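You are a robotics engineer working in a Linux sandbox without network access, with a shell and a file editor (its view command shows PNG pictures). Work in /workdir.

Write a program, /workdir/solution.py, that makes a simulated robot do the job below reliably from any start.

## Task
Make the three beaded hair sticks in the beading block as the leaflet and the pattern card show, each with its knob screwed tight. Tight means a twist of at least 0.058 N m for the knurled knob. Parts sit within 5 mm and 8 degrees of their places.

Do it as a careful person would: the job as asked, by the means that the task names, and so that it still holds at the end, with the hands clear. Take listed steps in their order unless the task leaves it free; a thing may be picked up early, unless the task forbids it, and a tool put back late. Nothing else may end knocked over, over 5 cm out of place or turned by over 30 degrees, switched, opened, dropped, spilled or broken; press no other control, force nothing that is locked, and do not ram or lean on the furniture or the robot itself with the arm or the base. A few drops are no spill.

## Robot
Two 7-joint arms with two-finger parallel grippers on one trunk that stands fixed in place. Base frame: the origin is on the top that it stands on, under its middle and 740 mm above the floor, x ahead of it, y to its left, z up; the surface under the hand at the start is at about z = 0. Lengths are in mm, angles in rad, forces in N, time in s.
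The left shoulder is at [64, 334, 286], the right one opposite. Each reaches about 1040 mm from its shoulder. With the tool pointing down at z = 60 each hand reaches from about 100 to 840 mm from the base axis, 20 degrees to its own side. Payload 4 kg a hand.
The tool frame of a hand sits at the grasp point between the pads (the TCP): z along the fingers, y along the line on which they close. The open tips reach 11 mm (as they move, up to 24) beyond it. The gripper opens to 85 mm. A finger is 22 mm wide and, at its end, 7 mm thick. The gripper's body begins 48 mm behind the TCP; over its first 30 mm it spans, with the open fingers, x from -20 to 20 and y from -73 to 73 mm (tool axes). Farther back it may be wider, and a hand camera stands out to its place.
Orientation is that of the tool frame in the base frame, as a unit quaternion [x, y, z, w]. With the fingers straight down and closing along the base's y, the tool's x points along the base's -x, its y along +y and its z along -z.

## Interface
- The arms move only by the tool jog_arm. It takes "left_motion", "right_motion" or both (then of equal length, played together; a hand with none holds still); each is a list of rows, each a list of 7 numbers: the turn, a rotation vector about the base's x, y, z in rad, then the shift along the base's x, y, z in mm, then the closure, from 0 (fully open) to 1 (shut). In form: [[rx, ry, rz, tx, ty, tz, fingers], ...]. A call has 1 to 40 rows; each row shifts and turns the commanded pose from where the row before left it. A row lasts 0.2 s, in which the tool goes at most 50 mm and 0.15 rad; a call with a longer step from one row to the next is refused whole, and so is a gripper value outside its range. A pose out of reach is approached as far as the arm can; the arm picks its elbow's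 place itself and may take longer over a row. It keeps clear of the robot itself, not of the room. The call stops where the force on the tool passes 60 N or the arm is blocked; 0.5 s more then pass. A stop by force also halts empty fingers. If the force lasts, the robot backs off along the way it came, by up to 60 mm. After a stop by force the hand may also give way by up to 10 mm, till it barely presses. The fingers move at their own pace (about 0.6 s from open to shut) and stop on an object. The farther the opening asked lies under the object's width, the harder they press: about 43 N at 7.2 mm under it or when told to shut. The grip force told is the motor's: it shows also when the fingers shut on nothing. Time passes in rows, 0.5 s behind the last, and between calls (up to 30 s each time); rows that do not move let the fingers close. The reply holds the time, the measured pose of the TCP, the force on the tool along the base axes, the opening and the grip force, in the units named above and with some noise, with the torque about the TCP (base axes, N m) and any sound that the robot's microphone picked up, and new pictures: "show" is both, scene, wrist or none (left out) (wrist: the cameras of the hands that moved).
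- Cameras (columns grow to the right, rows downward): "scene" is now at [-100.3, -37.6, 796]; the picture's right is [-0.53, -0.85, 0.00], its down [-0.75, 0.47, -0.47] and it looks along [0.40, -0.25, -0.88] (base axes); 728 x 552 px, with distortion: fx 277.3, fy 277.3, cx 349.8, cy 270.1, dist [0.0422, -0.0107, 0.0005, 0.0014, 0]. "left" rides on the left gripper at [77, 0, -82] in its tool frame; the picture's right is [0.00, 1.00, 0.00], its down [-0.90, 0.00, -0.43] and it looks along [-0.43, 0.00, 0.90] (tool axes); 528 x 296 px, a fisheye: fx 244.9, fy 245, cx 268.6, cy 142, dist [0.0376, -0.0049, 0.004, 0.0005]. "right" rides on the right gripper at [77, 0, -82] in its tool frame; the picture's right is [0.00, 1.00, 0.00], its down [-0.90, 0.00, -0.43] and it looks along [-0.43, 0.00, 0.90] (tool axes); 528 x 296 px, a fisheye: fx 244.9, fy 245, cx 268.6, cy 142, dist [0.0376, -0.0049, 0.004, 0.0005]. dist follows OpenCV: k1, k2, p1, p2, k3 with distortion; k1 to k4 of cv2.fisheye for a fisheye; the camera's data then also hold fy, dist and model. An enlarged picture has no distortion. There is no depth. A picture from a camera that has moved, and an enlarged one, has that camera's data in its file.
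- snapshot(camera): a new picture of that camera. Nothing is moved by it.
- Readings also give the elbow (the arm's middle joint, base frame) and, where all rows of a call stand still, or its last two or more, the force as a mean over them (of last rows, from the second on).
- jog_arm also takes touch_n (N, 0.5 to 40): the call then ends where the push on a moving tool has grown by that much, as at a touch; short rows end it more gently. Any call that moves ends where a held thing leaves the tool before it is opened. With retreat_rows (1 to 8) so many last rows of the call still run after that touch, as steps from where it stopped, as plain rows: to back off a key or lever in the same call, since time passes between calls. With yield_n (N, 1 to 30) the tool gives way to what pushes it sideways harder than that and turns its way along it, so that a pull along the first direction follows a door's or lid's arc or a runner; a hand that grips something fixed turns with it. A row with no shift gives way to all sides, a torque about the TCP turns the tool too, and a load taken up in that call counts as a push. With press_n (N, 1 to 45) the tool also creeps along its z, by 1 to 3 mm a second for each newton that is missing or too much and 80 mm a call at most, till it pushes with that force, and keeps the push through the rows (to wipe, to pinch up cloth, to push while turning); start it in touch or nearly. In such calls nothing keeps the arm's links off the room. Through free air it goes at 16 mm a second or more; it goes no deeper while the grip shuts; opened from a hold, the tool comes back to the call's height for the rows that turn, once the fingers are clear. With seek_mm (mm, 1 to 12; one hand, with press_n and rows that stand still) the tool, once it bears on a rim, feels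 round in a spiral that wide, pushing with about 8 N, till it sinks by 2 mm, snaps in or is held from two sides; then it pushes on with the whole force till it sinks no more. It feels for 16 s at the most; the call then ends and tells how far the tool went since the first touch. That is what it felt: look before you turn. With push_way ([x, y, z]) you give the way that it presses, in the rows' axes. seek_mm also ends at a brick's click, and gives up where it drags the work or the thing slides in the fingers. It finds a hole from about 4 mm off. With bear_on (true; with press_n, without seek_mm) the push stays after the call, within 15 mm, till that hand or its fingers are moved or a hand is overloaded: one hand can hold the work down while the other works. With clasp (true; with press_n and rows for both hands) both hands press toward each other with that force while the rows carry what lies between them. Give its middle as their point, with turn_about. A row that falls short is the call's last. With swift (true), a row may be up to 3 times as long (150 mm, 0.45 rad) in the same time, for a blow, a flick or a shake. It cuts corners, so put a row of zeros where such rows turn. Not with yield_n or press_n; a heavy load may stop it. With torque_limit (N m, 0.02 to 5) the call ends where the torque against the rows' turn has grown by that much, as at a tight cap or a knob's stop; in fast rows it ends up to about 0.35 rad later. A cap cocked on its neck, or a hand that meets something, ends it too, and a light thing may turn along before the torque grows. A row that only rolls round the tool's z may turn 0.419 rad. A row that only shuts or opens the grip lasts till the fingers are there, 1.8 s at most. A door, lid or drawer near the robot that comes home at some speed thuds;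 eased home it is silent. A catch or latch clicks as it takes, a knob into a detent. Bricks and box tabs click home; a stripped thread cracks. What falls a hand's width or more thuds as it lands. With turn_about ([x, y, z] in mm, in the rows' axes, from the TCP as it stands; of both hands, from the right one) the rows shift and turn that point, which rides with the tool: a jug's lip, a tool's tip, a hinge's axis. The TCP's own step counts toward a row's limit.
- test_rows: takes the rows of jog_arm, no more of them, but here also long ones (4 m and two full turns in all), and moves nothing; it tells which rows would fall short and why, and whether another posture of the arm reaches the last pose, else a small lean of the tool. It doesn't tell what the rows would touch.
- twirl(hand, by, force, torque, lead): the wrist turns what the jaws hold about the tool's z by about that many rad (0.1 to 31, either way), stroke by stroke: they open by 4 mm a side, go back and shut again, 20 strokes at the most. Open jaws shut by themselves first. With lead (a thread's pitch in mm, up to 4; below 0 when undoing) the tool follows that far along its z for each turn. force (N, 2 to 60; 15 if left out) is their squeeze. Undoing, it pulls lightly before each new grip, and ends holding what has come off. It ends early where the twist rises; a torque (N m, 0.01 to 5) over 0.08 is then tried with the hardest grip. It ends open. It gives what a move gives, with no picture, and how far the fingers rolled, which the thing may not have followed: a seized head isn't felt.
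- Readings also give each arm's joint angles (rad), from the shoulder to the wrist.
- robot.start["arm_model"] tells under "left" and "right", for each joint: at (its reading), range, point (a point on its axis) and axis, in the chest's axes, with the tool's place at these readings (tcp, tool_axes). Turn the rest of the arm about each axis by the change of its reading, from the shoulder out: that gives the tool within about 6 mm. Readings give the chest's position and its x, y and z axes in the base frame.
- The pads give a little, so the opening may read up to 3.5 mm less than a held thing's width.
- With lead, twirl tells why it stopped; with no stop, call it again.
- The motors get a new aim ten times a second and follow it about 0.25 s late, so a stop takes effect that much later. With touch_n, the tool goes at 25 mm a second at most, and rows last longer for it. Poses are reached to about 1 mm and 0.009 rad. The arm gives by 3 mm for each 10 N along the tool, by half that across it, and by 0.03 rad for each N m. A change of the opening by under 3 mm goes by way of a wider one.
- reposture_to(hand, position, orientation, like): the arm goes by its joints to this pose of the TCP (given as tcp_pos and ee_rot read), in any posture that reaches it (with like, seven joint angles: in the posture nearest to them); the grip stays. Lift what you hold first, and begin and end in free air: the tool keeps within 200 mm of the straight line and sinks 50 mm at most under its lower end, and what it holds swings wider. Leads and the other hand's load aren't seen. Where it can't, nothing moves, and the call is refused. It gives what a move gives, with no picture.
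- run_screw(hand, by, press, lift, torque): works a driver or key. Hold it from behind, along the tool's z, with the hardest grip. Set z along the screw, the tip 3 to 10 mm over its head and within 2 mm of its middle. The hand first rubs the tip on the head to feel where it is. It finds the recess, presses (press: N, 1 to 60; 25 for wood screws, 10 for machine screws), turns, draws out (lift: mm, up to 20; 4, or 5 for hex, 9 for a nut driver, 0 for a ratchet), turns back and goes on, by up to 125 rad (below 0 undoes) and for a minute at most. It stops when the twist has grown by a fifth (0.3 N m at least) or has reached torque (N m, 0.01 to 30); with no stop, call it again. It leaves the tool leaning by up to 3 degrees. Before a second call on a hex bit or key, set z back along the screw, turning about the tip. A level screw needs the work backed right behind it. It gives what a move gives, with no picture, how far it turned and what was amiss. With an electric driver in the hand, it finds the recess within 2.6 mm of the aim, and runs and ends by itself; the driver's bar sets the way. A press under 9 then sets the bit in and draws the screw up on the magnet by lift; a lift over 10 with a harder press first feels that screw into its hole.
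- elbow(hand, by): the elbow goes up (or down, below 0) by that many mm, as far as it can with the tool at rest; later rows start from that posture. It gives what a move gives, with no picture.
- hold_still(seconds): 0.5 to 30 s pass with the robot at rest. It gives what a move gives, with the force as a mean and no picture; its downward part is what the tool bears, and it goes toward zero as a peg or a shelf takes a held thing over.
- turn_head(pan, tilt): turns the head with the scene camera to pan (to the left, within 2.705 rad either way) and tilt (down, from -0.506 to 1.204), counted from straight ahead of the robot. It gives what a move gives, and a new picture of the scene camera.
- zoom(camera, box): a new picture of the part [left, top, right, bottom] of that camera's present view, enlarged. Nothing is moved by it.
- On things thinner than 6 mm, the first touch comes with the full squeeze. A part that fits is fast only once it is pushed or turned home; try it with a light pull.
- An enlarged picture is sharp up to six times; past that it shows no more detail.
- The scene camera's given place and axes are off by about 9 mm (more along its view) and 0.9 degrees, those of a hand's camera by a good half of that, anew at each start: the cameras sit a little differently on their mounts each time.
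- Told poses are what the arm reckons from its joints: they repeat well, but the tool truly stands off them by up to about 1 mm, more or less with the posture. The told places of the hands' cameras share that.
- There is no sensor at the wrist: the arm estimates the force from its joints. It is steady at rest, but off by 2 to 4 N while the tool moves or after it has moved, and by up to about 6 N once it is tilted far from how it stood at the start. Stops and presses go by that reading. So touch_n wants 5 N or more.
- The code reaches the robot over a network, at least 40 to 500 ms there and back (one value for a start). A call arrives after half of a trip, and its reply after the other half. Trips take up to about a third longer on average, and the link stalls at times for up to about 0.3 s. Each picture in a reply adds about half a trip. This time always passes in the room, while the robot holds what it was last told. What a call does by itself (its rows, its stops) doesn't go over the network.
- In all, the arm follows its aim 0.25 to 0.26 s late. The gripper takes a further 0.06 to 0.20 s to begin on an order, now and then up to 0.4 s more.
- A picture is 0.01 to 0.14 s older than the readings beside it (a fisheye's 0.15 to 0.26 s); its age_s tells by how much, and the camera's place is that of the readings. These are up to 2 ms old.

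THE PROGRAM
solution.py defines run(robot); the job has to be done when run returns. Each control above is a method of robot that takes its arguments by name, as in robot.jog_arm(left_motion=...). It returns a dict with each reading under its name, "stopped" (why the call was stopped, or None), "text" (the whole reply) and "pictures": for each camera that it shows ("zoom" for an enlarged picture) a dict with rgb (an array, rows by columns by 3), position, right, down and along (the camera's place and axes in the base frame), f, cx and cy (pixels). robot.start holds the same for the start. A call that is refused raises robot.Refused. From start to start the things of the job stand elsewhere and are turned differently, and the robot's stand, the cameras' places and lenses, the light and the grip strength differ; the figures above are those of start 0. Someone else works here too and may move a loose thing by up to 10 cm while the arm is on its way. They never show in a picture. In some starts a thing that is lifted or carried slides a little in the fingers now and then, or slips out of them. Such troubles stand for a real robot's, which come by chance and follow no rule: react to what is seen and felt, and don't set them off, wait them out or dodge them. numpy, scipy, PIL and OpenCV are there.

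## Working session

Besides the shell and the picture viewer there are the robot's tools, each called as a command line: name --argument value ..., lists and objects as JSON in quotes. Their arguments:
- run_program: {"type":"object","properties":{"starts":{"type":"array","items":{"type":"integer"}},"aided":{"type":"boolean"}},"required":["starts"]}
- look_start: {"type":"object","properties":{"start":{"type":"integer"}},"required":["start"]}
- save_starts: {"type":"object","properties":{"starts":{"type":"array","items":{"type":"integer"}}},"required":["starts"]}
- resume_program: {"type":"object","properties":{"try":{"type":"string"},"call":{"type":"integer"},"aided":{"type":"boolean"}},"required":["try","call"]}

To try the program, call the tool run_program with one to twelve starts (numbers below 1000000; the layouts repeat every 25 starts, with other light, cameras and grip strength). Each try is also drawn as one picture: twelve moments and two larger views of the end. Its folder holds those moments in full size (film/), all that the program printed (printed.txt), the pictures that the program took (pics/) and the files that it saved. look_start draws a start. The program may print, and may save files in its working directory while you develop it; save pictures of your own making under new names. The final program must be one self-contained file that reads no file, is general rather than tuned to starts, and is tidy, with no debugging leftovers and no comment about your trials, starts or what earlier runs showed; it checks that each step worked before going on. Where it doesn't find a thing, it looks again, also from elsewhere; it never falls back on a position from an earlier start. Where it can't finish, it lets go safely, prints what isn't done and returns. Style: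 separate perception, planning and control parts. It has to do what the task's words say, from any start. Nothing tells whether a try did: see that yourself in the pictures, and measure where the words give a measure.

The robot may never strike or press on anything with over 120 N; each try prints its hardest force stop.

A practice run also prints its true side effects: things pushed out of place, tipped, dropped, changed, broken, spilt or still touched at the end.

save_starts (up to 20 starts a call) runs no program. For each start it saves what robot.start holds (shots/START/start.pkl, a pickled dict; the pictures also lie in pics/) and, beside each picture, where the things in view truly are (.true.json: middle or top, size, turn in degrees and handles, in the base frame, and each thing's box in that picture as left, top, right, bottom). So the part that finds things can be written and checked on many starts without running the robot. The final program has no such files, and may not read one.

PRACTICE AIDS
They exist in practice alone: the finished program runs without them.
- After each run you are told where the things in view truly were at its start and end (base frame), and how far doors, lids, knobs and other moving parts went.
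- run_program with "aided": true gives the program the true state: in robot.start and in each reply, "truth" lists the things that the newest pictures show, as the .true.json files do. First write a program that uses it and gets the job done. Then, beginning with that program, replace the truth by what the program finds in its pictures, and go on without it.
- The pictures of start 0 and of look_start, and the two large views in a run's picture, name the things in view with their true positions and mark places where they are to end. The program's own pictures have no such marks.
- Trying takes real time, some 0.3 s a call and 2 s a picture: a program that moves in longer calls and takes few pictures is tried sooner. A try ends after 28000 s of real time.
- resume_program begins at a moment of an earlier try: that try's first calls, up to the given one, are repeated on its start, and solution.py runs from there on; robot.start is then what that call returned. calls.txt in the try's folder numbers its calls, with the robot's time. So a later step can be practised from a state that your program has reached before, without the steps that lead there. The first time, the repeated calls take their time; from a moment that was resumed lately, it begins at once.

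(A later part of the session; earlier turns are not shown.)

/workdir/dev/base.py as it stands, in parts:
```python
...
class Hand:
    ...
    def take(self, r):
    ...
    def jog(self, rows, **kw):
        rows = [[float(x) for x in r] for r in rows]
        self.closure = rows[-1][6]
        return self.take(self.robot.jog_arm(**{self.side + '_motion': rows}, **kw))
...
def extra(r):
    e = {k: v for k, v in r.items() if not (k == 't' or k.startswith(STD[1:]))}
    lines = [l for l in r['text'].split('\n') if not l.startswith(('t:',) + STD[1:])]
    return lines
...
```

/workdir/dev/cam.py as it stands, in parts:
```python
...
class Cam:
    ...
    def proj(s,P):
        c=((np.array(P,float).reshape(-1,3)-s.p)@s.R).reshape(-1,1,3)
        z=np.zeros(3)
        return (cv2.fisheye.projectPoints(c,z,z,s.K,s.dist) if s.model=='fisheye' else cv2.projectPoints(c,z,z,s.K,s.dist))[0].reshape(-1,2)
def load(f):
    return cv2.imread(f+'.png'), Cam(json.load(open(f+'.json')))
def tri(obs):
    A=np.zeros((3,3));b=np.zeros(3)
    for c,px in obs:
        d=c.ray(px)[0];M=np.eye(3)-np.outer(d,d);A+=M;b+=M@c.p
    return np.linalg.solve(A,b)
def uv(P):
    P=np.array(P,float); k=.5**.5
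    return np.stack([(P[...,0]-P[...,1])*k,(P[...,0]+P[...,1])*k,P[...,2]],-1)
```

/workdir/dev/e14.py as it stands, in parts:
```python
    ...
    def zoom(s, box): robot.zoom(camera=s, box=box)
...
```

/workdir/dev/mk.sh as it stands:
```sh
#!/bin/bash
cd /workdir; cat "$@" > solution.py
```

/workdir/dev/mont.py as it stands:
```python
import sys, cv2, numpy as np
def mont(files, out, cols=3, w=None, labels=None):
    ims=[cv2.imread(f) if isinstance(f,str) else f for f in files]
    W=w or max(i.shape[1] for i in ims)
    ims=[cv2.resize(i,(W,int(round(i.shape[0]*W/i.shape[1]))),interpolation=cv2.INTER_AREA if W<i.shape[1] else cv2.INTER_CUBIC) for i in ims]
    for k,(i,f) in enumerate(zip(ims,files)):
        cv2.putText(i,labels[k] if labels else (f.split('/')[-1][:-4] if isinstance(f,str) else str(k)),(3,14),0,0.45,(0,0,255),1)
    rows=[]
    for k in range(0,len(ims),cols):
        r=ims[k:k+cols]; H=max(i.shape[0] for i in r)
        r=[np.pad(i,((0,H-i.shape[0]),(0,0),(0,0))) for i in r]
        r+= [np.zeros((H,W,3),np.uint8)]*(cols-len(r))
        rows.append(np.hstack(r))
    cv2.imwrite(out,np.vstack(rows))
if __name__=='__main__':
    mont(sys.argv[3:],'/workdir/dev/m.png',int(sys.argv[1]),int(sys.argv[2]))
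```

View /workdir/dev/m.png

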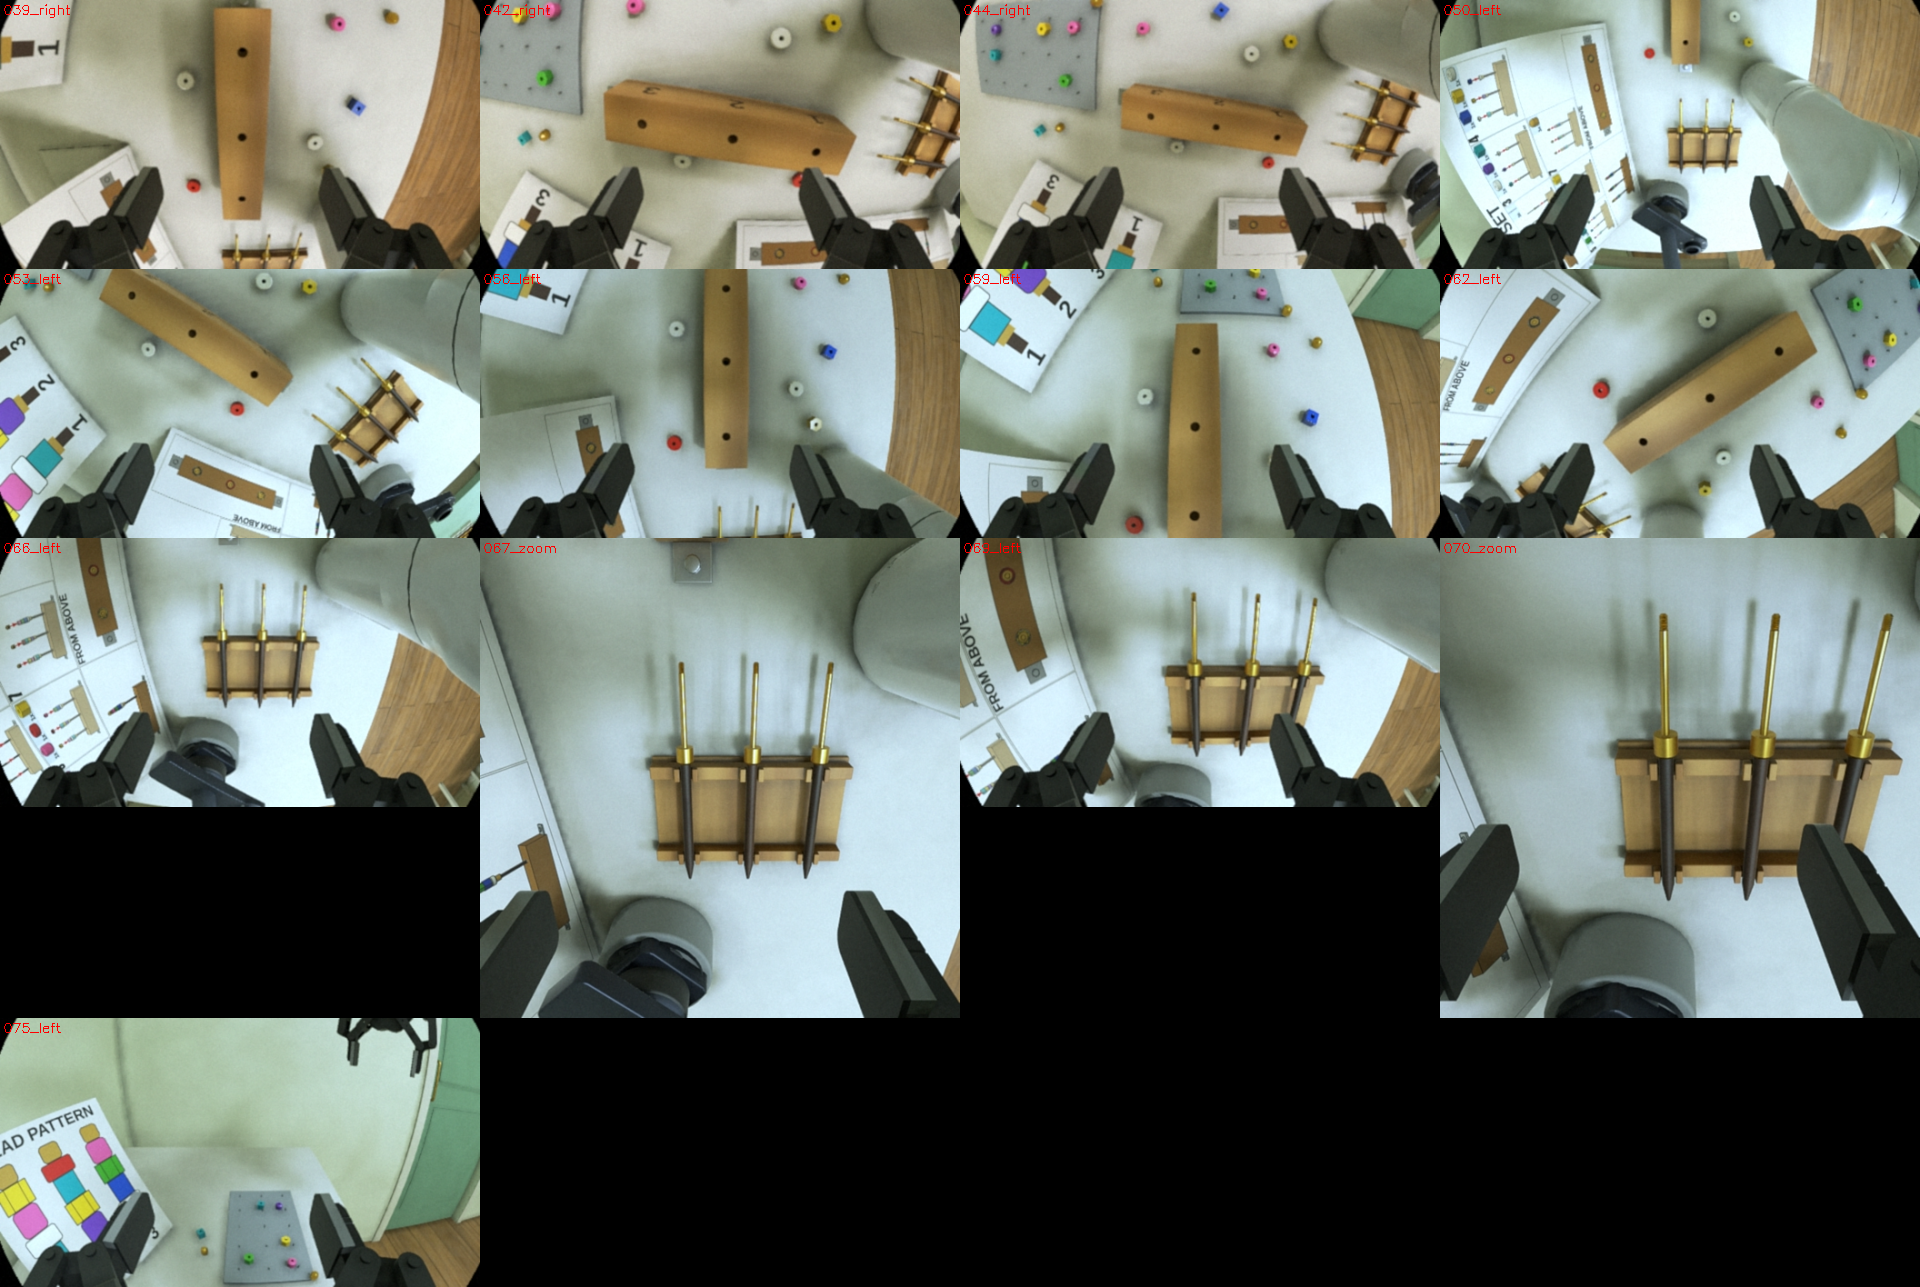

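```bash
cd /workdir; tail -42 runs/017_start0/calls.txt | cut -c1-150; cat runs/017_start0/printed.txt | cut -c1-260 | tail -32
```

```text
158 217.6 s hold_still
159 218.7 s hold_still
160 218.8 s zoom
161 219.6 s jog_arm
162 220.4 s jog_arm
163 221.2 s jog_arm
164 222.0 s jog_arm
165 224.6 s jog_arm
166 225.8 s jog_arm
167 225.8 s zoom
168 226.8 s jog_arm
169 228.0 s jog_arm
170 230.8 s turn_head
171 230.9 s zoom
172 231.1 s zoom
173 233.9 s jog_arm
174 238.7 s jog_arm
175 238.8 s zoom
176 245.2 s jog_arm
177 250.1 s jog_arm
178 250.2 s zoom
179 256.3 s jog_arm
180 261.1 s jog_arm
181 261.1 s zoom
182 267.2 s jog_arm
183 272.0 s jog_arm
184 272.1 s zoom
185 278.1 s jog_arm
186 282.9 s jog_arm
187 283.0 s zoom
188 289.1 s jog_arm
189 293.9 s jog_arm
190 294.0 s zoom
191 300.2 s jog_arm
192 305.0 s jog_arm
193 305.1 s zoom
194 311.5 s jog_arm
195 316.4 s jog_arm
196 316.5 s zoom
197 322.7 s jog_arm
198 335.4 s twirl
199 335.5 s zoom
    16 [('hair', [329.0, -385.0, 89.0], -15.0, [5.0, 173.0]), ('disc', [329.0, -386.0, 162.0], 136.0, [157.0, 166.0]), ('knur', [328.0, -386.0, 178.0], 6.0, [170.0, 185.0])]
start [ 328.6 -385.9  196. ] [1.7 0.  0.4] 0.26 13.6 5.9 [-1.227 -1.185  0.284  1.866] [82.9, -422.0, 696.1] 233.9 None []
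turn [ 328.7 -385.2  195.6] [-0.4 -0.3 -1.6] 0.25 13.6 5.5 [ 1.082  1.707 -0.499 -2.03 ] [158.0, -174.0, 663.9] 238.7 None []
    16 [('hair', [328.0, -385.0, 90.0], -15.0, [6.0, 174.0]), ('disc', [329.0, -386.0, 162.0], 136.0, [158.0, 167.0]), ('knur', [328.0, -385.0, 178.0], 82.0, [170.0, 185.0])]
back [ 328.8 -386.2  195.5] [-0.7  0.4 -0.3] 0.15 13.2 5.5 [-1.197 -1.127  0.248  1.911] [82.0, -412.1, 698.1] 245.2 None []
turn [ 328.9 -385.1  195.5] [-0.2  0.4  0.3] 0.2 13.2 3.9 [ 1.077  1.707 -0.504 -2.021] [157.8, -174.0, 664.1] 250.1 None []
    16 [('hair', [328.0, -385.0, 90.0], -15.0, [5.0, 174.0]), ('disc', [329.0, -386.0, 162.0], 136.0, [157.0, 167.0]), ('knur', [328.0, -385.0, 177.0], 169.0, [169.0, 184.0])]
back [ 328.7 -385.5  195.6] [2.4 0.2 0.5] 0.19 13.6 5.7 [-1.218 -1.161  0.264  1.892] [82.0, -416.1, 697.1] 256.3 None []
turn [ 329.1 -385.   195.6] [-1.6 -0.2  0.9] 0.32 13.6 4.0 [ 1.077  1.733 -0.531 -1.986] [163.1, -165.0, 658.9] 261.1 None []
    16 [('hair', [328.0, -385.0, 90.0], -14.0, [6.0, 174.0]), ('disc', [329.0, -386.0, 162.0], 136.0, [158.0, 167.0]), ('knur', [328.0, -385.0, 176.0], -100.0, [169.0, 184.0])]
back [ 329.2 -385.8  195.4] [0.2 0.5 1.6] 0.15 13.6 6.3 [-1.157 -1.087  0.241  1.918] [85.0, -408.1, 699.1] 267.2 None []
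turn [ 329.4 -384.9  195.5] [1.2 0.4 0.8] 0.17 13.6 4.3 [ 1.075  1.735 -0.536 -1.977] [164.2, -164.0, 658.0] 272.0 None []
    16 [('hair', [328.0, -385.0, 90.0], -14.0, [5.0, 174.0]), ('disc', [329.0, -385.0, 162.0], 137.0, [157.0, 167.0]), ('knur', [328.0, -385.0, 176.0], -9.0, [168.0, 183.0])]
back [ 328.8 -385.8  195.8] [ 0.1 -1.2  1.3] 0.13 13.6 5.9 [-1.171 -1.093  0.229  1.937] [82.1, -405.0, 699.2] 278.1 None []
turn [ 328.9 -385.3  195.5] [ 0.5  1.  -0.2] 0.07 13.6 3.9 [ 1.077  1.738 -0.536 -1.976] [163.9, -164.0, 658.0] 282.9 None []
    16 [('hair', [328.0, -385.0, 89.0], -14.0, [5.0, 173.0]), ('disc', [329.0, -385.0, 162.0], 137.0, [157.0, 166.0]), ('knur', [328.0, -385.0, 175.0], 81.0, [168.0, 183.0])]
back [ 328.6 -385.7  195.6] [1.1 0.9 0.6] 0.1 13.6 6.5 [-1.124 -1.028  0.199  1.963] [82.9, -399.1, 700.1] 289.1 None []
turn [ 329.2 -385.5  195.5] [2.3 3.1 1.2] 0.06 13.6 4.6 [ 1.073  1.733 -0.536 -1.979] [165.9, -162.1, 657.0] 293.9 None []
    16 [('hair', [328.0, -385.0, 89.0], -14.0, [5.0, 173.0]), ('disc', [329.0, -386.0, 162.0], 137.0, [157.0, 166.0]), ('knur', [329.0, -386.0, 175.0], 170.0, [167.0, 182.0])]
back [ 328.7 -385.6  195.3] [-1.8 -0.4  1.3] 0.23 13.6 5.6 [-1.119 -1.025  0.201  1.965] [83.0, -397.1, 701.0] 300.2 None []
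turn [ 328.9 -385.3  195.4] [ 0.9  1.4 -0.7] 0.2 13.6 4.2 [ 1.066  1.738 -0.545 -1.962] [168.0, -161.1, 656.1] 305.0 None []
    16 [('hair', [328.0, -385.0, 89.0], -14.0, [5.0, 173.0]), ('disc', [329.0, -386.0, 162.0], 137.0, [157.0, 166.0]), ('knur', [328.0, -385.0, 174.0], -99.0, [167.0, 182.0])]
back [ 328.9 -385.8  195.3] [-0.5 -0.1  1.6] 0.1 13.6 5.7 [-1.14  -1.051  0.211  1.951] [83.1, -401.0, 700.1] 311.5 None []
turn [ 328.7 -385.8  195.7] [0.1 1.5 1.3] 0.09 13.6 5.2 [ 1.075  1.724 -0.522 -1.997] [162.0, -168.1, 661.0] 316.4 None []
    16 [('hair', [328.0, -385.0, 89.0], -14.0, [5.0, 173.0]), ('disc', [329.0, -386.0, 162.0], 137.0, [157.0, 166.0]), ('knur', [329.0, -386.0, 174.0], 30.0, [166.0, 181.0])]
back [ 329.  -386.   195.6] [ 1.1 -0.7  1.4] 0.22 13.6 5.7 [-1.176 -1.098  0.232  1.927] [82.0, -407.0, 698.9] 322.7 None []
twirl [ 329.2 -385.6  195.4] [ 0.2 -0.9  1.5] 0.1 21.1 0.0 [-1.093 -0.991  0.19   1.606] [84.0, -395.0, 700.9] 335.4 the twist at the wrist rose to the torque asked for ['fingers rolled: 0.314', 'strokes: 2']
    16 [('hair', [329.0, -385.0, 89.0], -13.0, [5.0, 173.0]), ('disc', [329.0, -385.0, 161.0], 136.0, [157.0, 166.0])]
```

```bash
cd /workdir; cat > dev/e15.py <<'EOF'
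import time
def run(robot):
    R = Hand(robot, 'right'); R.closure = 1.0; L = Hand(robot, 'left'); L.closure = 1.
    def show(r): print('   ', len(r.get('truth', [])), [(t['name'][:4], t['centre'], t['yaw'], t['foot_top_z']) for t in r.get('truth', []) if t['centre'][2] > 50 and t['name'][:4] in ('hair', 'knur', 'disc')])
    OPEN, GRIP = 1 - 19 / 85, 1 - 11.6 / 85
    robot.turn_head(pan=2.0, tilt=0.); robot.zoom(camera='left', box=[0, 0, 20, 20])
    def look(): show(robot.zoom(camera='right', box=[254, 160, 284, 190]))
    def rep(tag, r): print(tag, R.p, R.force, r['right_moment'][2], R.opening, r['right_grasp_force'], R.q[[0, 6]], r['t'], r['stopped'], extra(r))
    r = R.jog([[0, 0, 0, 0, 0, 0, OPEN]] + [[0, 0, .4, 0, 0, 0, OPEN]] * 3 + [[0, 0, 0, 0, 0, 0, GRIP]]); rep('start', r)
    for k in range(4):
        rows = [[0, 0, 0, 0, 0, 0, GRIP]] + [[0, 0, -.41, 0, 0, 0, GRIP]] * 12 + [[0, 0, 0, 0, 0, 0, OPEN]] + [[0, 0, .41, 0, 0, 0, OPEN]] * 12
        r = R.jog(rows, swift=bool(k % 2)); rep('stroke', r)
    look()
    for k in range(4):
        rows = [[0, 0, 0, 0, 0, 0, GRIP]] + [[0, 0, -.41, 0, 0, -.1, GRIP]] * 12 + [[0, 0, 0, 0, 0, 0, OPEN]] + [[0, 0, .41, 0, 0, 0.05, OPEN]] * 12
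        r = R.jog(rows[:13]); rep('turn', r); r = R.jog(rows[13:]); rep('back', r)
        if k > 1: look()
    for tq in (0.06, 0.075, 0.075, 0.1, 0.14, 0.2, 0.3):
        r = R.take(robot.twirl(hand='right', by=2, force=25, torque=tq, lead=0.7)); rep('twirl %.3f' % tq, r)
        look()
EOF
dev/mk.sh dev/base.py dev/e15.py
```

```text
(no output)
```

resume_program --try "015_start0" --call 169 --aided true

```text
start 0: the program ran to its end; ended at 395 s after 32 calls; force stops 0; side effects: sticks stick is still touched; picture: runs/020_start0/film.png
truly, at the start (base frame, mm): hair stick middle [29.0, -210.0, 20.0], turned 45.0 degrees; cube bead middle [311.0, -245.0, 7.0], turned -130.0 degrees; disc bead middle [169.0, -393.0, 5.0], turned -77.0 degrees; barrel bead middle [288.0, -425.0, 7.0], turned -44.0 degrees; hexagon bead middle [364.0, -455.0, 8.0], turned -155.0 degrees; hair stick middle [63.0, -176.0, 20.0], turned 45.0 degrees; barrel bead middle [195.0, -552.0, 7.0], turned 27.0 degrees; hexagon bead middle [535.0, -750.0, 6.0], turned -71.0 degrees; cube bead middle [501.0, -459.0, 7.0], turned -56.0 degrees; disc bead middle [129.0, -284.0, 5.0], turned 165.0 degrees; hair stick middle [97.0, -142.0, 20.0], turned 45.0 degrees; disc bead middle [402.0, -446.0, 13.0], turned 44.0 degrees; cube bead middle [547.0, -474.0, 7.0], turned 110.0 degrees; hexagon bead middle [198.0, -482.0, 6.0], turned 57.0 degrees; barrel bead middle [630.0, -677.0, 7.0], turned -158.0 degrees; knurled knob middle [170.0, -514.0, 8.0], turned -144.0 degrees
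truly, at the end (base frame, mm): hair stick middle [29.0, -210.0, 20.0], turned 45.0 degrees; cube bead middle [311.0, -245.0, 7.0], turned -130.0 degrees; disc bead middle [169.0, -393.0, 5.0], turned -77.0 degrees; barrel bead middle [288.0, -425.0, 7.0], turned -44.0 degrees; hexagon bead middle [364.0, -455.0, 8.0], turned -155.0 degrees; hair stick middle [63.0, -176.0, 20.0], turned 45.0 degrees; barrel bead middle [195.0, -552.0, 7.0], turned 27.0 degrees; hexagon bead middle [328.0, -384.0, 151.0], turned 120.0 degrees; cube bead middle [328.0, -384.0, 124.0], turned 170.0 degrees; disc bead middle [129.0, -284.0, 5.0], turned 165.0 degrees; hair stick middle [328.0, -385.0, 89.0], turned 152.0 degrees; disc bead middle [328.0, -384.0, 161.0], turned -61.0 degrees; cube bead middle [328.0, -384.0, 138.0], turned -102.0 degrees; hexagon bead middle [198.0, -482.0, 6.0], turned 57.0 degrees; barrel bead middle [630.0, -677.0, 7.0], turned -158.0 degrees; knurled knob middle [170.0, -514.0, 8.0], turned -144.0 degrees
 [('hair', [328.0, -385.0, 89.0], -14.0, [5.0, 173.0]), ('disc', [329.0, -385.0, 161.0], 137.0, [157.0, 166.0]), ('knur', [329.0, -385.0, 173.0], 29.0, [166.0, 181.0])]
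twirl 0.060 [ 328.8 -386.   195.5] [-1.1  2.   0.1] 0.09 21.1 0.1 [-1.136  1.751] 327.5 the twist at the wrist rose to the torque asked for ['fingers rolled: 0.052', 'strokes: 2']
    16 [('hair', [328.0, -385.0, 89.0], -14.0, [5.0, 173.0]), ('disc', [329.0, -385.0, 161.0], 137.0, [157.0, 166.0]), ('knur', [328.0, -385.0, 173.0], 16.0, [166.0, 181.0])]
twirl 0.075 [ 328.8 -385.9  195.4] [1.  0.2 0.8] 0.2 21.1 0.1 [-1.1    1.625] 339.3 the twist at the wrist rose to the torque asked for ['fingers rolled: 0.035', 'strokes: 2']
    16 [('hair', [328.0, -385.0, 89.0], -13.0, [5.0, 173.0]), ('disc', [329.0, -385.0, 161.0], 137.0, [157.0, 166.0]), ('knur', [328.0, -385.0, 173.0], 6.0, [166.0, 181.0])]
twirl 0.075 [ 328.7 -386.   195.3] [1.5 1.  1.6] 0.23 21.1 0.1 [-1.086  1.597] 350.9 the twist at the wrist rose to the torque asked for ['fingers rolled: 0.017', 'strokes: 2']
    16 [('hair', [328.0, -385.0, 89.0], -13.0, [5.0, 173.0]), ('disc', [329.0, -385.0, 161.0], 137.0, [157.0, 166.0]), ('knur', [328.0, -385.0, 173.0], 2.0, [166.0, 181.0])]
twirl 0.100 [ 328.6 -386.   195.2] [-0.9  1.6  1.6] -0.17 21.1 0.1 [-1.051  1.459] 362.7 the twist at the wrist rose to the torque asked for ['fingers rolled: 0.035', 'strokes: 2']
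    16 [('hair', [328.0, -385.0, 89.0], -13.0, [5.0, 173.0]), ('disc', [329.0, -385.0, 161.0], 137.0, [157.0, 166.0])]
twirl 0.140 [ 328.5 -386.   195.1] [ 0.3  0.7 -0.3] -0.13 21.1 0.1 [-1.009  1.283] 375.2 the twist at the wrist rose to the torque asked for ['fingers rolled: 0.035', 'strokes: 2']
    16 [('hair', [328.0, -385.0, 89.0], -12.0, [5.0, 173.0]), ('disc', [329.0, -385.0, 161.0], 138.0, [157.0, 166.0]), ('knur', [329.0, -385.0, 173.0], -20.0, [166.0, 181.0])]
twirl 0.200 [ 328.4 -383.6  195.3] [ 0.1 -0.4 -0.6] 0.3 20.9 0.0 [-0.407 -0.581] 384.9 None ['fingers rolled: 2.007', 'strokes: 2']
    16 [('hair', [329.0, -385.0, 89.0], -104.0, [5.0, 173.0]), ('disc', [329.0, -384.0, 161.0], 44.0, [157.0, 166.0]), ('knur', [329.0, -384.0, 173.0], -118.0, [166.0, 181.0])]
twirl 0.300 [ 328.3 -384.1  195. ] [-0.9  0.1 -0.7] 0.14 20.0 0.0 [-0.098 -2.534] 394.5 None ['fingers rolled: 2.007', 'strokes: 2']
    16 [('hair', [328.0, -385.0, 89.0], 152.0, [5.0, 173.0]), ('disc', [328.0, -384.0, 161.0], -61.0, [157.0, 166.0]), ('knur', [329.0, -385.0, 173.0], 136.0, [166.0, 181.0])]
```

```bash
cd /workdir; cut -c1-220 runs/020_start0/printed.txt | head -24
```

```text
start [ 328.7 -385.9  195.9] [ 0.8 -1.2  0.5] 0.31 13.6 5.2 [-1.23   1.862] 233.8 None []
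stroke [ 328.6 -385.7  195.6] [ 0.7  0.5 -0.7] 0.21 18.7 0.2 [-1.197  1.911] 243.6 None []
stroke [ 328.6 -385.8  195.6] [0.  0.  1.7] 0.05 18.7 0.1 [-1.218  1.897] 253.4 None []
stroke [ 328.2 -385.9  195.7] [ 0.4 -1.1  1.5] 0.22 19.6 0.1 [-1.173  1.934] 263.4 None []
stroke [ 328.6 -385.6  195.7] [ 2.4  2.3 -2.2] 0.06 18.7 0.1 [-1.171  1.934] 273.1 None []
    16 [('hair', [328.0, -385.0, 89.0], -14.0, [5.0, 173.0]), ('disc', [329.0, -385.0, 162.0], 137.0, [157.0, 166.0]), ('knur', [329.0, -385.0, 175.0], -7.0, [168.0, 183.0])]
turn [ 329.4 -385.2  195. ] [-0.1  1.   0.2] 0.31 13.6 4.0 [ 1.061 -1.967] 278.5 None []
back [ 328.6 -385.5  195.7] [-0.6 -0.8  0.3] 0.34 18.7 0.0 [-1.148  1.957] 284.0 None []
turn [ 329.4 -385.4  194.9] [ 0.   3.4 -0.8] 0.2 13.6 3.5 [ 1.065 -1.993] 289.2 None []
back [ 328.5 -386.2  195.6] [0.2 1.2 1.1] 0.25 18.7 0.1 [-1.169  1.939] 294.4 None []
turn [ 329.3 -385.5  194.6] [-0.8  3.   1. ] 0.15 13.6 4.4 [ 1.058 -1.962] 299.9 None []
back [ 328.6 -385.4  196.1] [ 0.7  0.5 -1.1] 0.13 18.7 0.1 [-1.14   1.962] 305.1 None []
    16 [('hair', [328.0, -385.0, 89.0], -14.0, [5.0, 173.0]), ('disc', [329.0, -385.0, 162.0], 137.0, [157.0, 166.0]), ('knur', [329.0, -385.0, 174.0], -99.0, [166.0, 181.0])]
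turn [ 329.1 -385.3  194.9] [0.  0.7 0.8] 0.21 13.6 5.3 [ 1.079 -1.993] 310.4 None []
back [ 328.7 -385.8  195.7] [ 1.6 -1.1  0.7] 0.1 18.7 0.0 [-1.182  1.923] 315.6 None []
    16 [('hair', [328.0, -385.0, 89.0], -14.0, [5.0, 173.0]), ('disc', [329.0, -385.0, 161.0], 137.0, [157.0, 166.0]), ('knur', [329.0, -385.0, 173.0], 29.0, [166.0, 181.0])]
twirl 0.060 [ 328.8 -386.   195.5] [-1.1  2.   0.1] 0.09 21.1 0.1 [-1.136  1.751] 327.5 the twist at the wrist rose to the torque asked for ['fingers rolled: 0.052', 'strokes: 2']
    16 [('hair', [328.0, -385.0, 89.0], -14.0, [5.0, 173.0]), ('disc', [329.0, -385.0, 161.0], 137.0, [157.0, 166.0]), ('knur', [328.0, -385.0, 173.0], 16.0, [166.0, 181.0])]
twirl 0.075 [ 328.8 -385.9  195.4] [1.  0.2 0.8] 0.2 21.1 0.1 [-1.1    1.625] 339.3 the twist at the wrist rose to the torque asked for ['fingers rolled: 0.035', 'strokes: 2']
    16 [('hair', [328.0, -385.0, 89.0], -13.0, [5.0, 173.0]), ('disc', [329.0, -385.0, 161.0], 137.0, [157.0, 166.0]), ('knur', [328.0, -385.0, 173.0], 6.0, [166.0, 181.0])]
twirl 0.075 [ 328.7 -386.   195.3] [1.5 1.  1.6] 0.23 21.1 0.1 [-1.086  1.597] 350.9 the twist at the wrist rose to the torque asked for ['fingers rolled: 0.017', 'strokes: 2']
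    16 [('hair', [328.0, -385.0, 89.0], -13.0, [5.0, 173.0]), ('disc', [329.0, -385.0, 161.0], 137.0, [157.0, 166.0]), ('knur', [328.0, -385.0, 173.0], 2.0, [166.0, 181.0])]
twirl 0.100 [ 328.6 -386.   195.2] [-0.9  1.6  1.6] -0.17 21.1 0.1 [-1.051  1.459] 362.7 the twist at the wrist rose to the torque asked for ['fingers rolled: 0.035', 'strokes: 2']
    16 [('hair', [328.0, -385.0, 89.0], -13.0, [5.0, 173.0]), ('disc', [329.0, -385.0, 161.0], 137.0, [157.0, 166.0])]
```

```bash
cd /workdir
python3 - <<'EOF'
import sys; sys.path.insert(0,'dev')
from cam import *
ims=[]
for f,box in (('runs/019_start6/pics/050_left',(170,170,330,296)),('runs/019_start6/pics/066_left',(130,170,330,296)),('runs/019_start6/pics/029_right',(0,30,110,170)),('runs/019_start6/pics/000_scene',(230,330,400,552))):
    im,c=load(f); x0,y0,x1,y1=box
    s=4
    o=cv2.resize(im[y0:y1,x0:x1],None,fx=s,fy=s,interpolation=cv2.INTER_CUBIC)
    for x in range((x0//10+1)*10,x1,10):
        cv2.line(o,(int((x-x0+.5)*s),0),(int((x-x0+.5)*s),6),(0,0,255),1)
        if x%20==0: cv2.putText(o,str(x),(int((x-x0)*s)-10,18),0,.4,(0,0,255),1)
    for y in range((y0//10+1)*10,y1,10):
        cv2.line(o,(0,int((y-y0+.5)*s)),(6,int((y-y0+.5)*s)),(0,0,255),1)
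        if y%20==0: cv2.putText(o,str(y),(8,int((y-y0)*s)+5),0,.4,(0,0,255),1)
    # candidate model
    def poly(P,col): cv2.polylines(o,[((c.proj(P)-[x0,y0]+.5)*s).astype(np.int32)],True,col,1)
    a=np.linspace(0,6.283,30)
    for z in (0,60): poly(np.c_[45*np.cos(a),45*np.sin(a),0*a+z],(0,255,0))
    ims.append(o); print(f,c.p)
H=max(i.shape[0] for i in ims)
cv2.imwrite('dev/m.png',np.vstack([np.hstack([np.pad(i,((0,520-i.shape[0]),(0,800-i.shape[1]),(0,0))) for i in ims[:2]]),np.hstack([np.pad(i,((0,900-i.shape[0]),(0,800-i.shape[1]),(0,0))) for i in ims[2:]])]))
EOF
```

```text
runs/019_start6/pics/050_left [ 245.5 -287.9  411.4]
runs/019_start6/pics/066_left [ 156.9 -227.3  281.7]
runs/019_start6/pics/029_right [ 359.  -277.7  412.2]
runs/019_start6/pics/000_scene [-112.5  -61.4  802.8]
```

View /workdir/dev/m.png

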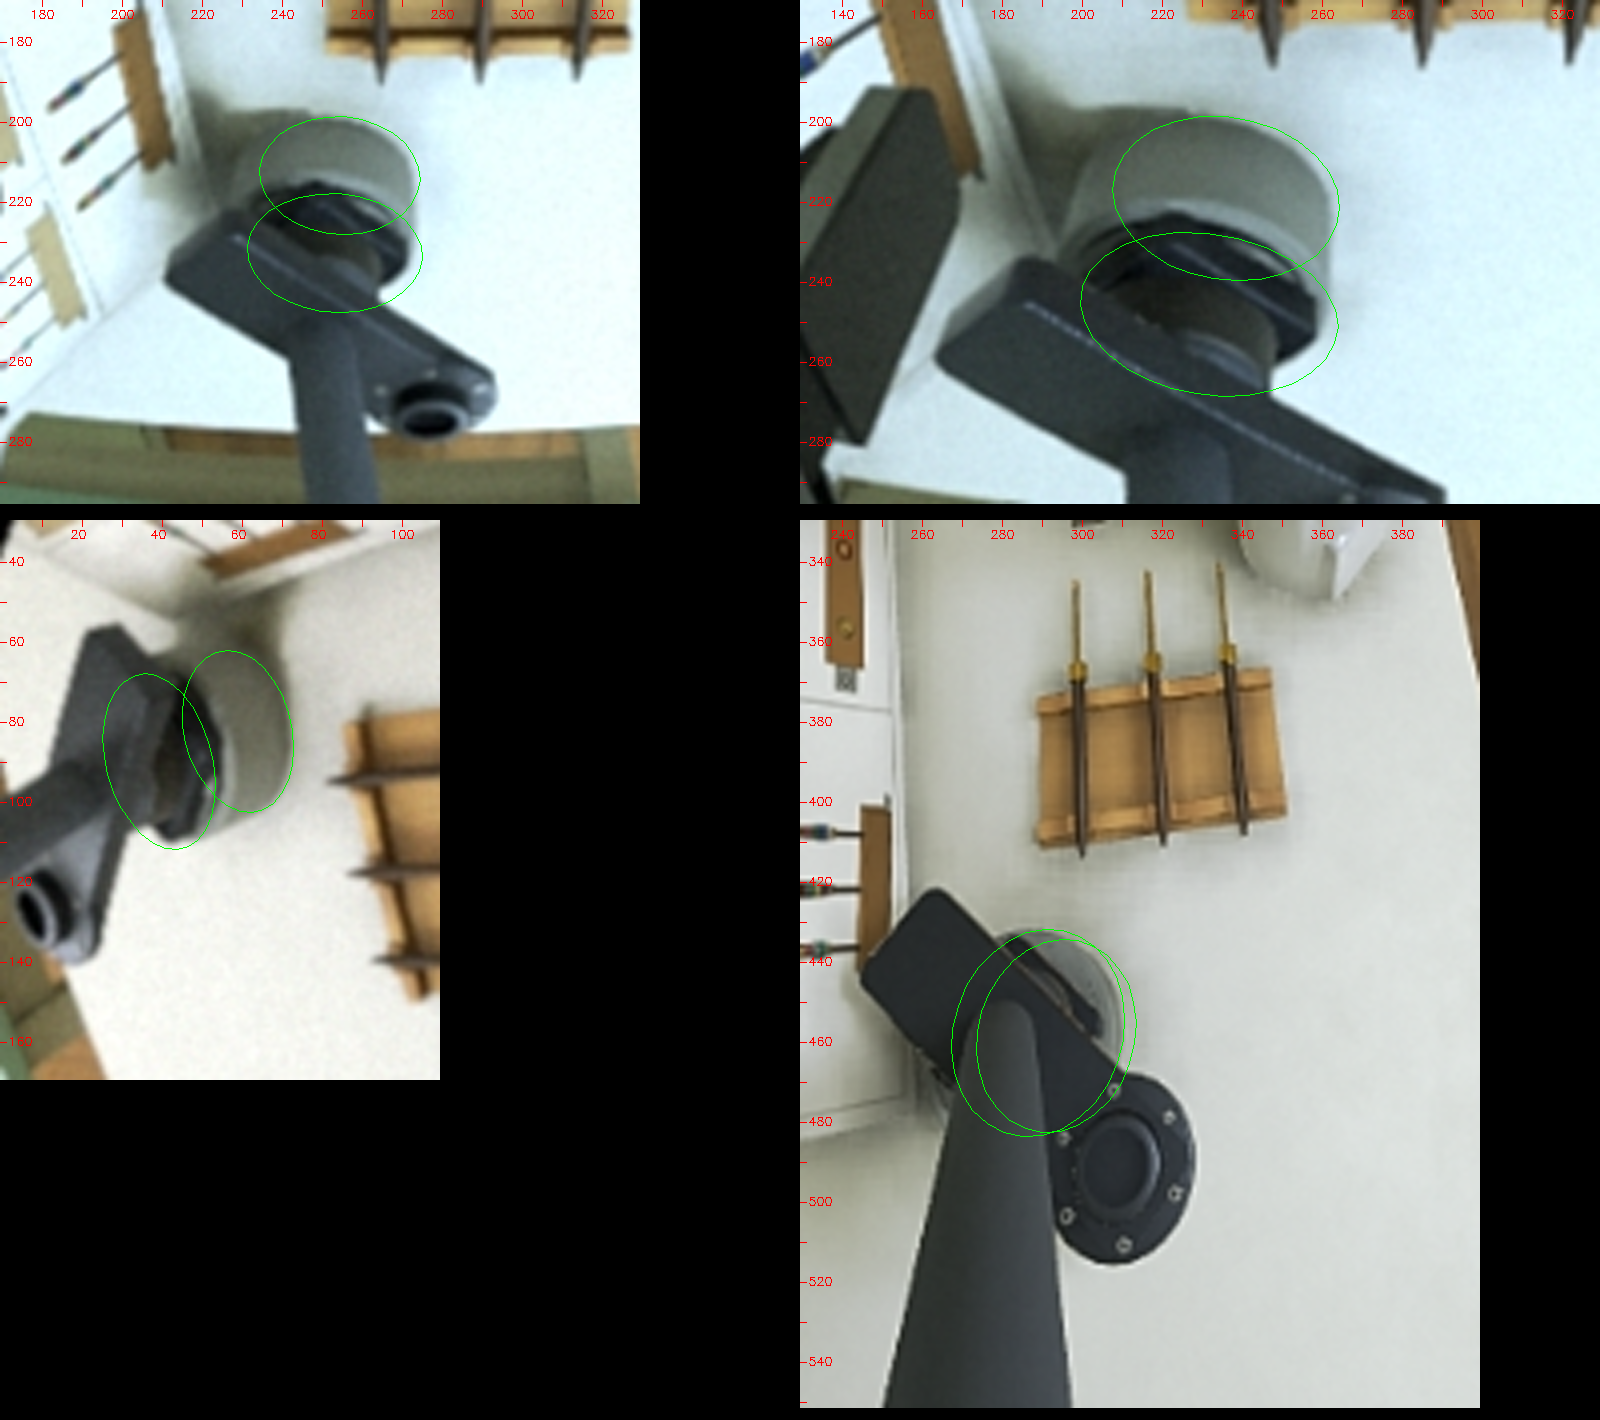

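```bash
cd /workdir; python3 - <<'EOF'
import sys; sys.path.insert(0,'dev')
from cam import *
np.set_printoptions(precision=0,suppress=True)
C={k:load('runs/019_start6/pics/'+f)[1] for k,f in dict(a='050_left',b='066_left',c='029_right',s='000_scene').items()}
for n,o in dict(corner1=dict(a=(228,223),b=(185,240),c=(30,57),s=(264,421)),corner2=dict(a=(211,238),b=(164,257),c=(22,57),s=(245,442)),socket=dict(a=(277,274),c=(8,128),s=(309,491)),pole=dict(a=(250,256),b=(225,284),c=(20,98),s=(280,458))).items():
    P=tri([(C[k],p) for k,p in o.items()]); print(n,P,uv(P),[np.round(C[k].proj(P)[0]-p) for k,p in o.items()])
import pickle
for s in range(0,20,3):
    st=pickle.load(open(f'shots/{s}/start.pkl','rb')); print(s,st['pictures']['scene']['position'],st['head pan, tilt'],uv(st['left_tcp_pos']),uv(st['right_tcp_pos']),np.array(st['chest position']))
print(st.keys()); print(st['arm_model']['right']); print({k:(v if k!='rgb' else v.shape) for k,v in st['pictures']['right'].items()})
EOF
cat runs/019_start6/pics/014_zoom.json; cat runs/019_start6/pics/001_zoom.json
```

```text
corner1 [ 80. -11. 103.] [ 64.  49. 103.] [array([-5.,  3.]), array([-5.,  0.]), array([7., 9.]), array([-2.,  2.])]
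corner2 [ 77.  28. 109.] [ 35.  75. 109.] [array([-0.,  1.]), array([-0.,  1.]), array([-0., -2.]), array([ 3., -1.])]
socket [-76.   7. 121.] [-59. -49. 121.] [array([0., 1.]), array([-0., -2.]), array([ 2., -1.])]
pole [  1.   4. 114.] [ -2.   4. 114.] [array([-0., -1.]), array([-1., -1.]), array([-3., -1.]), array([ 3., -1.])]
0 [-100.  -38.  796.] [-0.56, 1.079] [345. 305. 366.] [ 670. -136.  352.] [ -0.  -0. 286.]
3 [-111.  -55.  799.] [-0.843, 1.037] [342. 307. 365.] [600. -82. 364.] [  0.   0. 286.]
6 [-112.  -61.  803.] [-0.913, 0.986] [374. 268. 359.] [ 639. -105.  311.] [ -0.  -0. 286.]
9 [-119.  -54.  793.] [-0.92, 1.121] [359. 287. 365.] [ 615. -119.  359.] [ -0.   0. 286.]
12 [-126.  -56.  792.] [-1.018, 1.141] [402. 366. 297.] [662. -71. 334.] [ -0.   0. 286.]
15 [-105.  -48.  799.] [-0.717, 1.042] [344. 305. 365.] [727. -64. 267.] [ -0.  -0. 286.]
18 [-120.  -53.  792.] [-0.918, 1.133] [348. 301. 365.] [ 740. -131.  294.] [  0.  -0. 286.]
dict_keys(['stopped', 'text', 't', 'left_tcp_pos', 'left_ee_rot', 'left_ft_force', 'left_moment', 'left_opening', 'left_grasp_force', 'left_joint angles', 'left_elbow', 'right_tcp_pos', 'right_ee_rot', 'right_ft_force', 'right_moment', 'right_opening', 'right_grasp_force', 'right_joint angles', 'right_elbow', 'chest position', 'chest axes', 'head pan, tilt', 'pictures', 'arm_model'])
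{'at': [-0.52185, 0.39549, 0.21014, 1.40499, -0.08151, 1.35071, -2.40821], 'range': [[-3.05433, 3.05433], [-2.19911, 2.19911], [-3.05433, 3.05433], [0.03491, 2.53073], [-3.05433, 3.05433], [-2.04204, 2.04204], [-3.05433, 3.05433]], 'point': [[60.0, -330.0, -128.3], [57.3, -334.7, 0.0], [124.4, -380.6, 194.2], [198.9, -416.2, 387.8], [354.0, -547.7, 341.5], [430.8, -616.8, 318.3], [430.7, -616.7, 150.9]], 'axis': [[0.0, 0.0, 1.0], [0.4985, 0.8669, 0.0], [-0.334, 0.1921, -0.9228], [0.6544, 0.7518, -0.0804], [-0.7242, 0.6538, 0.2194], [0.6699, 0.7424, -0.001], [0.0014, 0.0001, 1.0]], 'slides': [False, False, False, False, False, False, False], 'tcp': [430.5, -616.7, 8.8], 'tool_axes': [[-1.0, 0.0008, 0.0014], [0.0008, 1.0, -0.0001], [-0.0014, -0.0001, -1.0]]}
{'position': array([ 354., -616.,  377.]), 'right': array([-0.,  1., -0.]), 'down': array([1., 0., 0.]), 'along': array([ 0., -0., -1.]), 'f': 244.9, 'cx': 268.6, 'cy': 142.0, 'fy': 245.0, 'dist': array([ 0., -0.,  0.,  0.]), 'model': 'fisheye', 'age_s': 0.181, 'rgb': (296, 528, 3)}
{"position": [129.6, -506.6, 412.2], "right": [-0.7044, 0.7098, 0.0014], "down": [0.6409, 0.6352, 0.4309], "along": [0.3049, 0.3044, -0.9024], "f": 493.6, "cx": 515.7, "cy": 402.8, "age_s": 0.202}{"position": [-112.5, -61.3, 802.8], "right": [-0.791, -0.6118, 0.0], "down": [-0.5104, 0.6598, -0.5514], "along": [0.3374, -0.4362, -0.8342], "f": 886.4, "cx": 322.8, "cy": 257.3, "age_s": 0.049}
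```

```bash
cd /workdir; ls runs/006_start0/pics/*.png runs/007_start0/pics/*.png runs/009_start0/pics/*zoom.png runs/01[2-7]_start0/pics/*zoom.png | tr '\n' ' ' | sed 's/_start0.pics//g; s/runs.//g'; python3 dev/mont.py 6 320 runs/009_start0/pics/*zoom.png runs/007_start0/pics/*zoom.png
```

```text
006/000_left.png 006/000_right.png 006/000_scene.png 006/008_zoom.png 006/020_left.png 006/046_left.png 006/046_scene.png 006/053_left.png 006/055_left.png 006/058_left.png 006/059_zoom.png 006/060_zoom.png 007/059_left.png 007/071_zoom.png 007/076_zoom.png 007/082_right.png 007/083_zoom.png 007/086_right.png 007/090_right.png 007/096_zoom.png 007/101_zoom.png 007/107_right.png 007/108_zoom.png 007/112_right.png 007/115_right.png 009/070_zoom.png 009/076_zoom.png 009/089_zoom.png 009/096_zoom.png 009/108_zoom.png 009/115_zoom.png 009/127_zoom.png 009/133_zoom.png 009/145_zoom.png 009/151_zoom.png 009/155_zoom.png 012/153_zoom.png 012/162_zoom.png 013/169_zoom.png 013/172_zoom.png 013/175_zoom.png 013/177_zoom.png 013/179_zoom.png 013/181_zoom.png 014/193_zoom.png 014/197_zoom.png 014/200_zoom.png 015/194_zoom.png 015/201_zoom.png 015/207_zoom.png 015/210_zoom.png 015/213_zoom.png 015/216_zoom.png 015/219_zoom.png 015/221_zoom.png 016/210_zoom.png 016/213_zoom.png 016/215_zoom.png 016/218_zoom.png 017/208_zoom.png 017/209_zoom.png 017/212_zoom.png 017/216_zoom.png 017/220_zoom.png 017/223_zoom.png 017/227_zoom.png 017/231_zoom.png 017/234_zoom.png 017/238_zoom.png 017/242_zoom.png 
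```

View /workdir/dev/m.png

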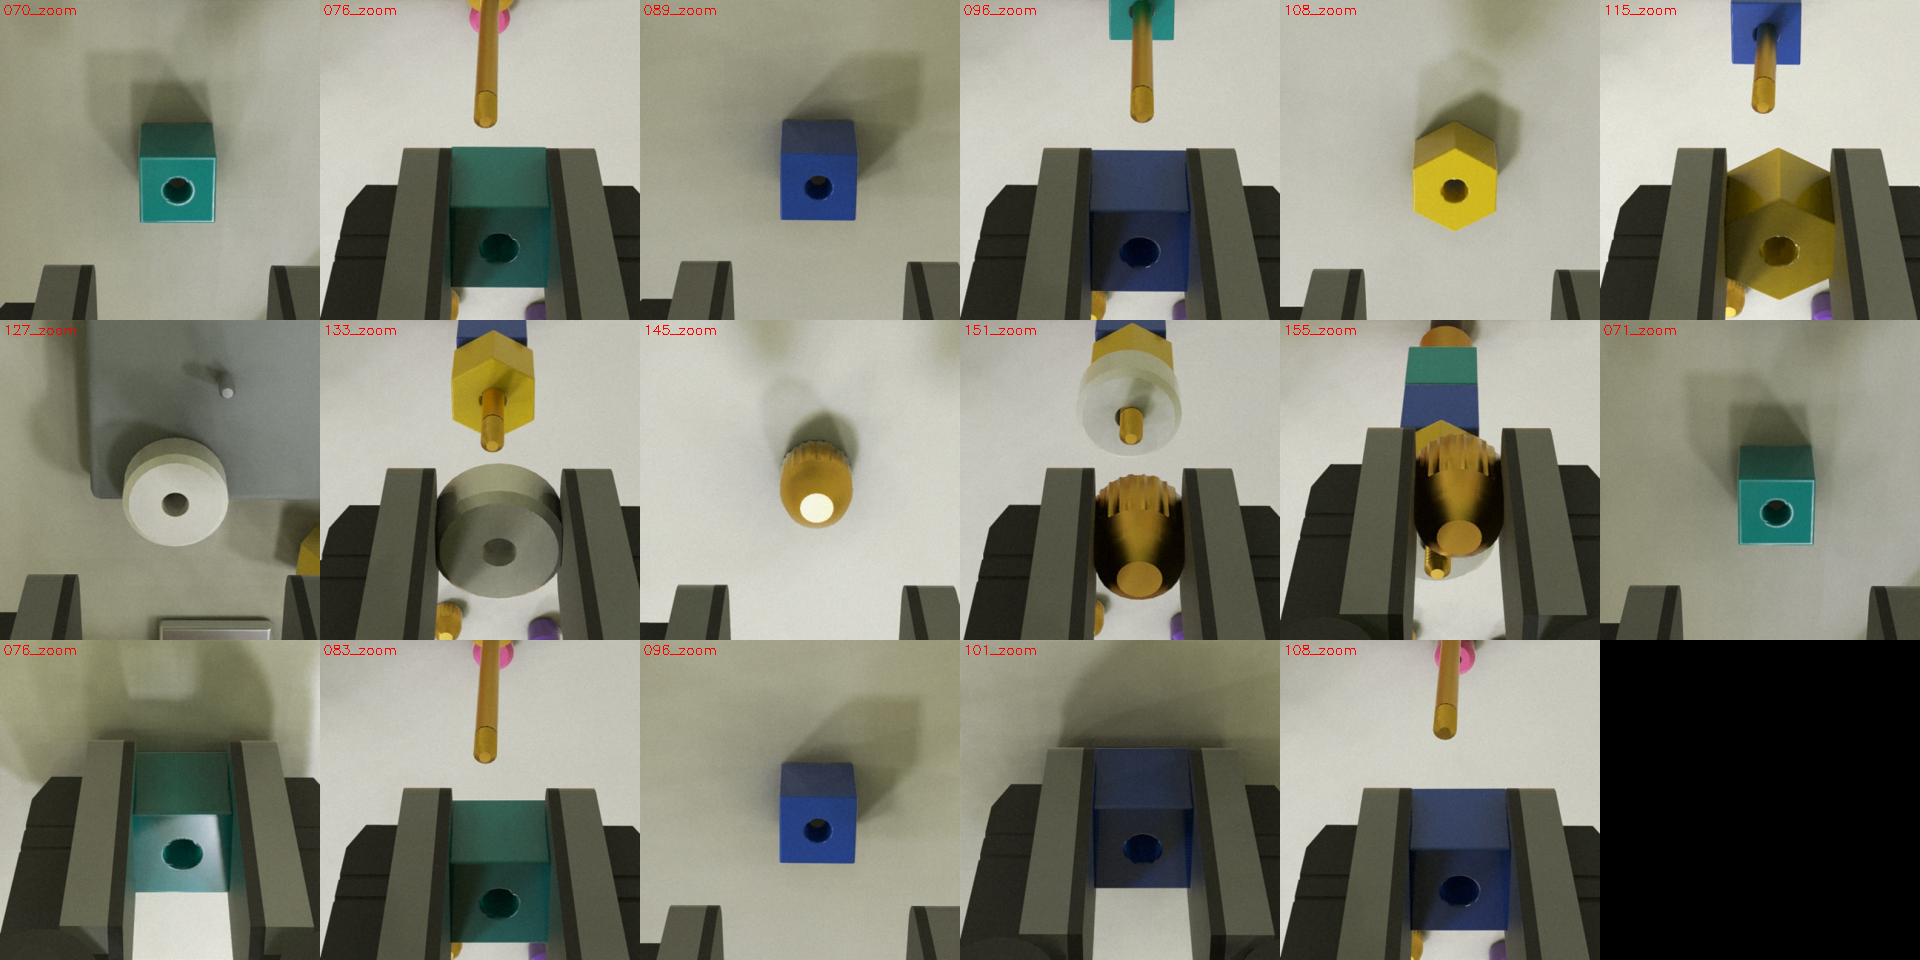

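```bash
cd /workdir; sed -n 1,32p dev/t_cal.py; python3 dev/mont.py 3 600 runs/006_start0/pics/020_left.png runs/006_start0/pics/046_left.png runs/006_start0/pics/053_left.png runs/006_start0/pics/058_left.png runs/015_start0/pics/194_zoom.png runs/017_start0/pics/238_zoom.png
```

```text
import sys; sys.path.insert(0,'dev')
from cam import *
import glob
from scipy.optimize import least_squares
from scipy.spatial.transform import Rotation as Rot
np.set_printoptions(precision=2,suppress=True)
K=.5**.5
def W(u,v,z): return np.array([(u+v)*K,(v-u)*K,z])
def ortho(im,c,P,half,res):
    g=np.arange(-half,half+1e-6,res); X,Y=np.meshgrid(g,g)
    pts=np.stack([P[0]+X,P[1]+Y,np.full_like(X,P[2])],-1)
    px=c.proj(pts.reshape(-1,3)).reshape(X.shape+(2,)).astype(np.float32)
    return cv2.remap(im,px[...,0],px[...,1],cv2.INTER_CUBIC),pts,px
def hole(im,c,P):
    o,pts,px=ortho(im,c,P,15,.2)
    if px.min()<0 or px[...,0].max()>527 or px[...,1].max()>295: return None
    r=o[...,2].astype(np.float32); r=cv2.GaussianBlur(r,(0,0),1)
    hi=np.median(r); lo=np.percentile(r,2)
    if lo>0.5*hi: return None
    n,lab,st,cen=cv2.connectedComponentsWithStats((r<(hi+lo)/2).astype(np.uint8))
    for i in range(1,n):
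        dia=2*np.sqrt(st[i,4]/np.pi)*.2
        if 6<dia<11 and st[i,2]*.2<12 and st[i,3]*.2<12:
            Q=pts[lab==i].mean(0); return c.proj(Q)[0],dia
H0=np.array([W(u,-40,54) for u in (350,425,500)])
for side,files in (('right',sorted(glob.glob('runs/005_start0/pics/0[0-9][0-9]_right.png'))[1:]),('left',sorted(glob.glob('runs/005_start0/pics/0[0-9][0-9]_left.png'))[1:])):
    obs=[]
    for f in files:
        im,c=load(f[:-4])
        for k in range(3):
            h=hole(im,c,H0[k])
            if h is not None: obs.append((c,k,h[0],f[-13:-4],h[1]))
```

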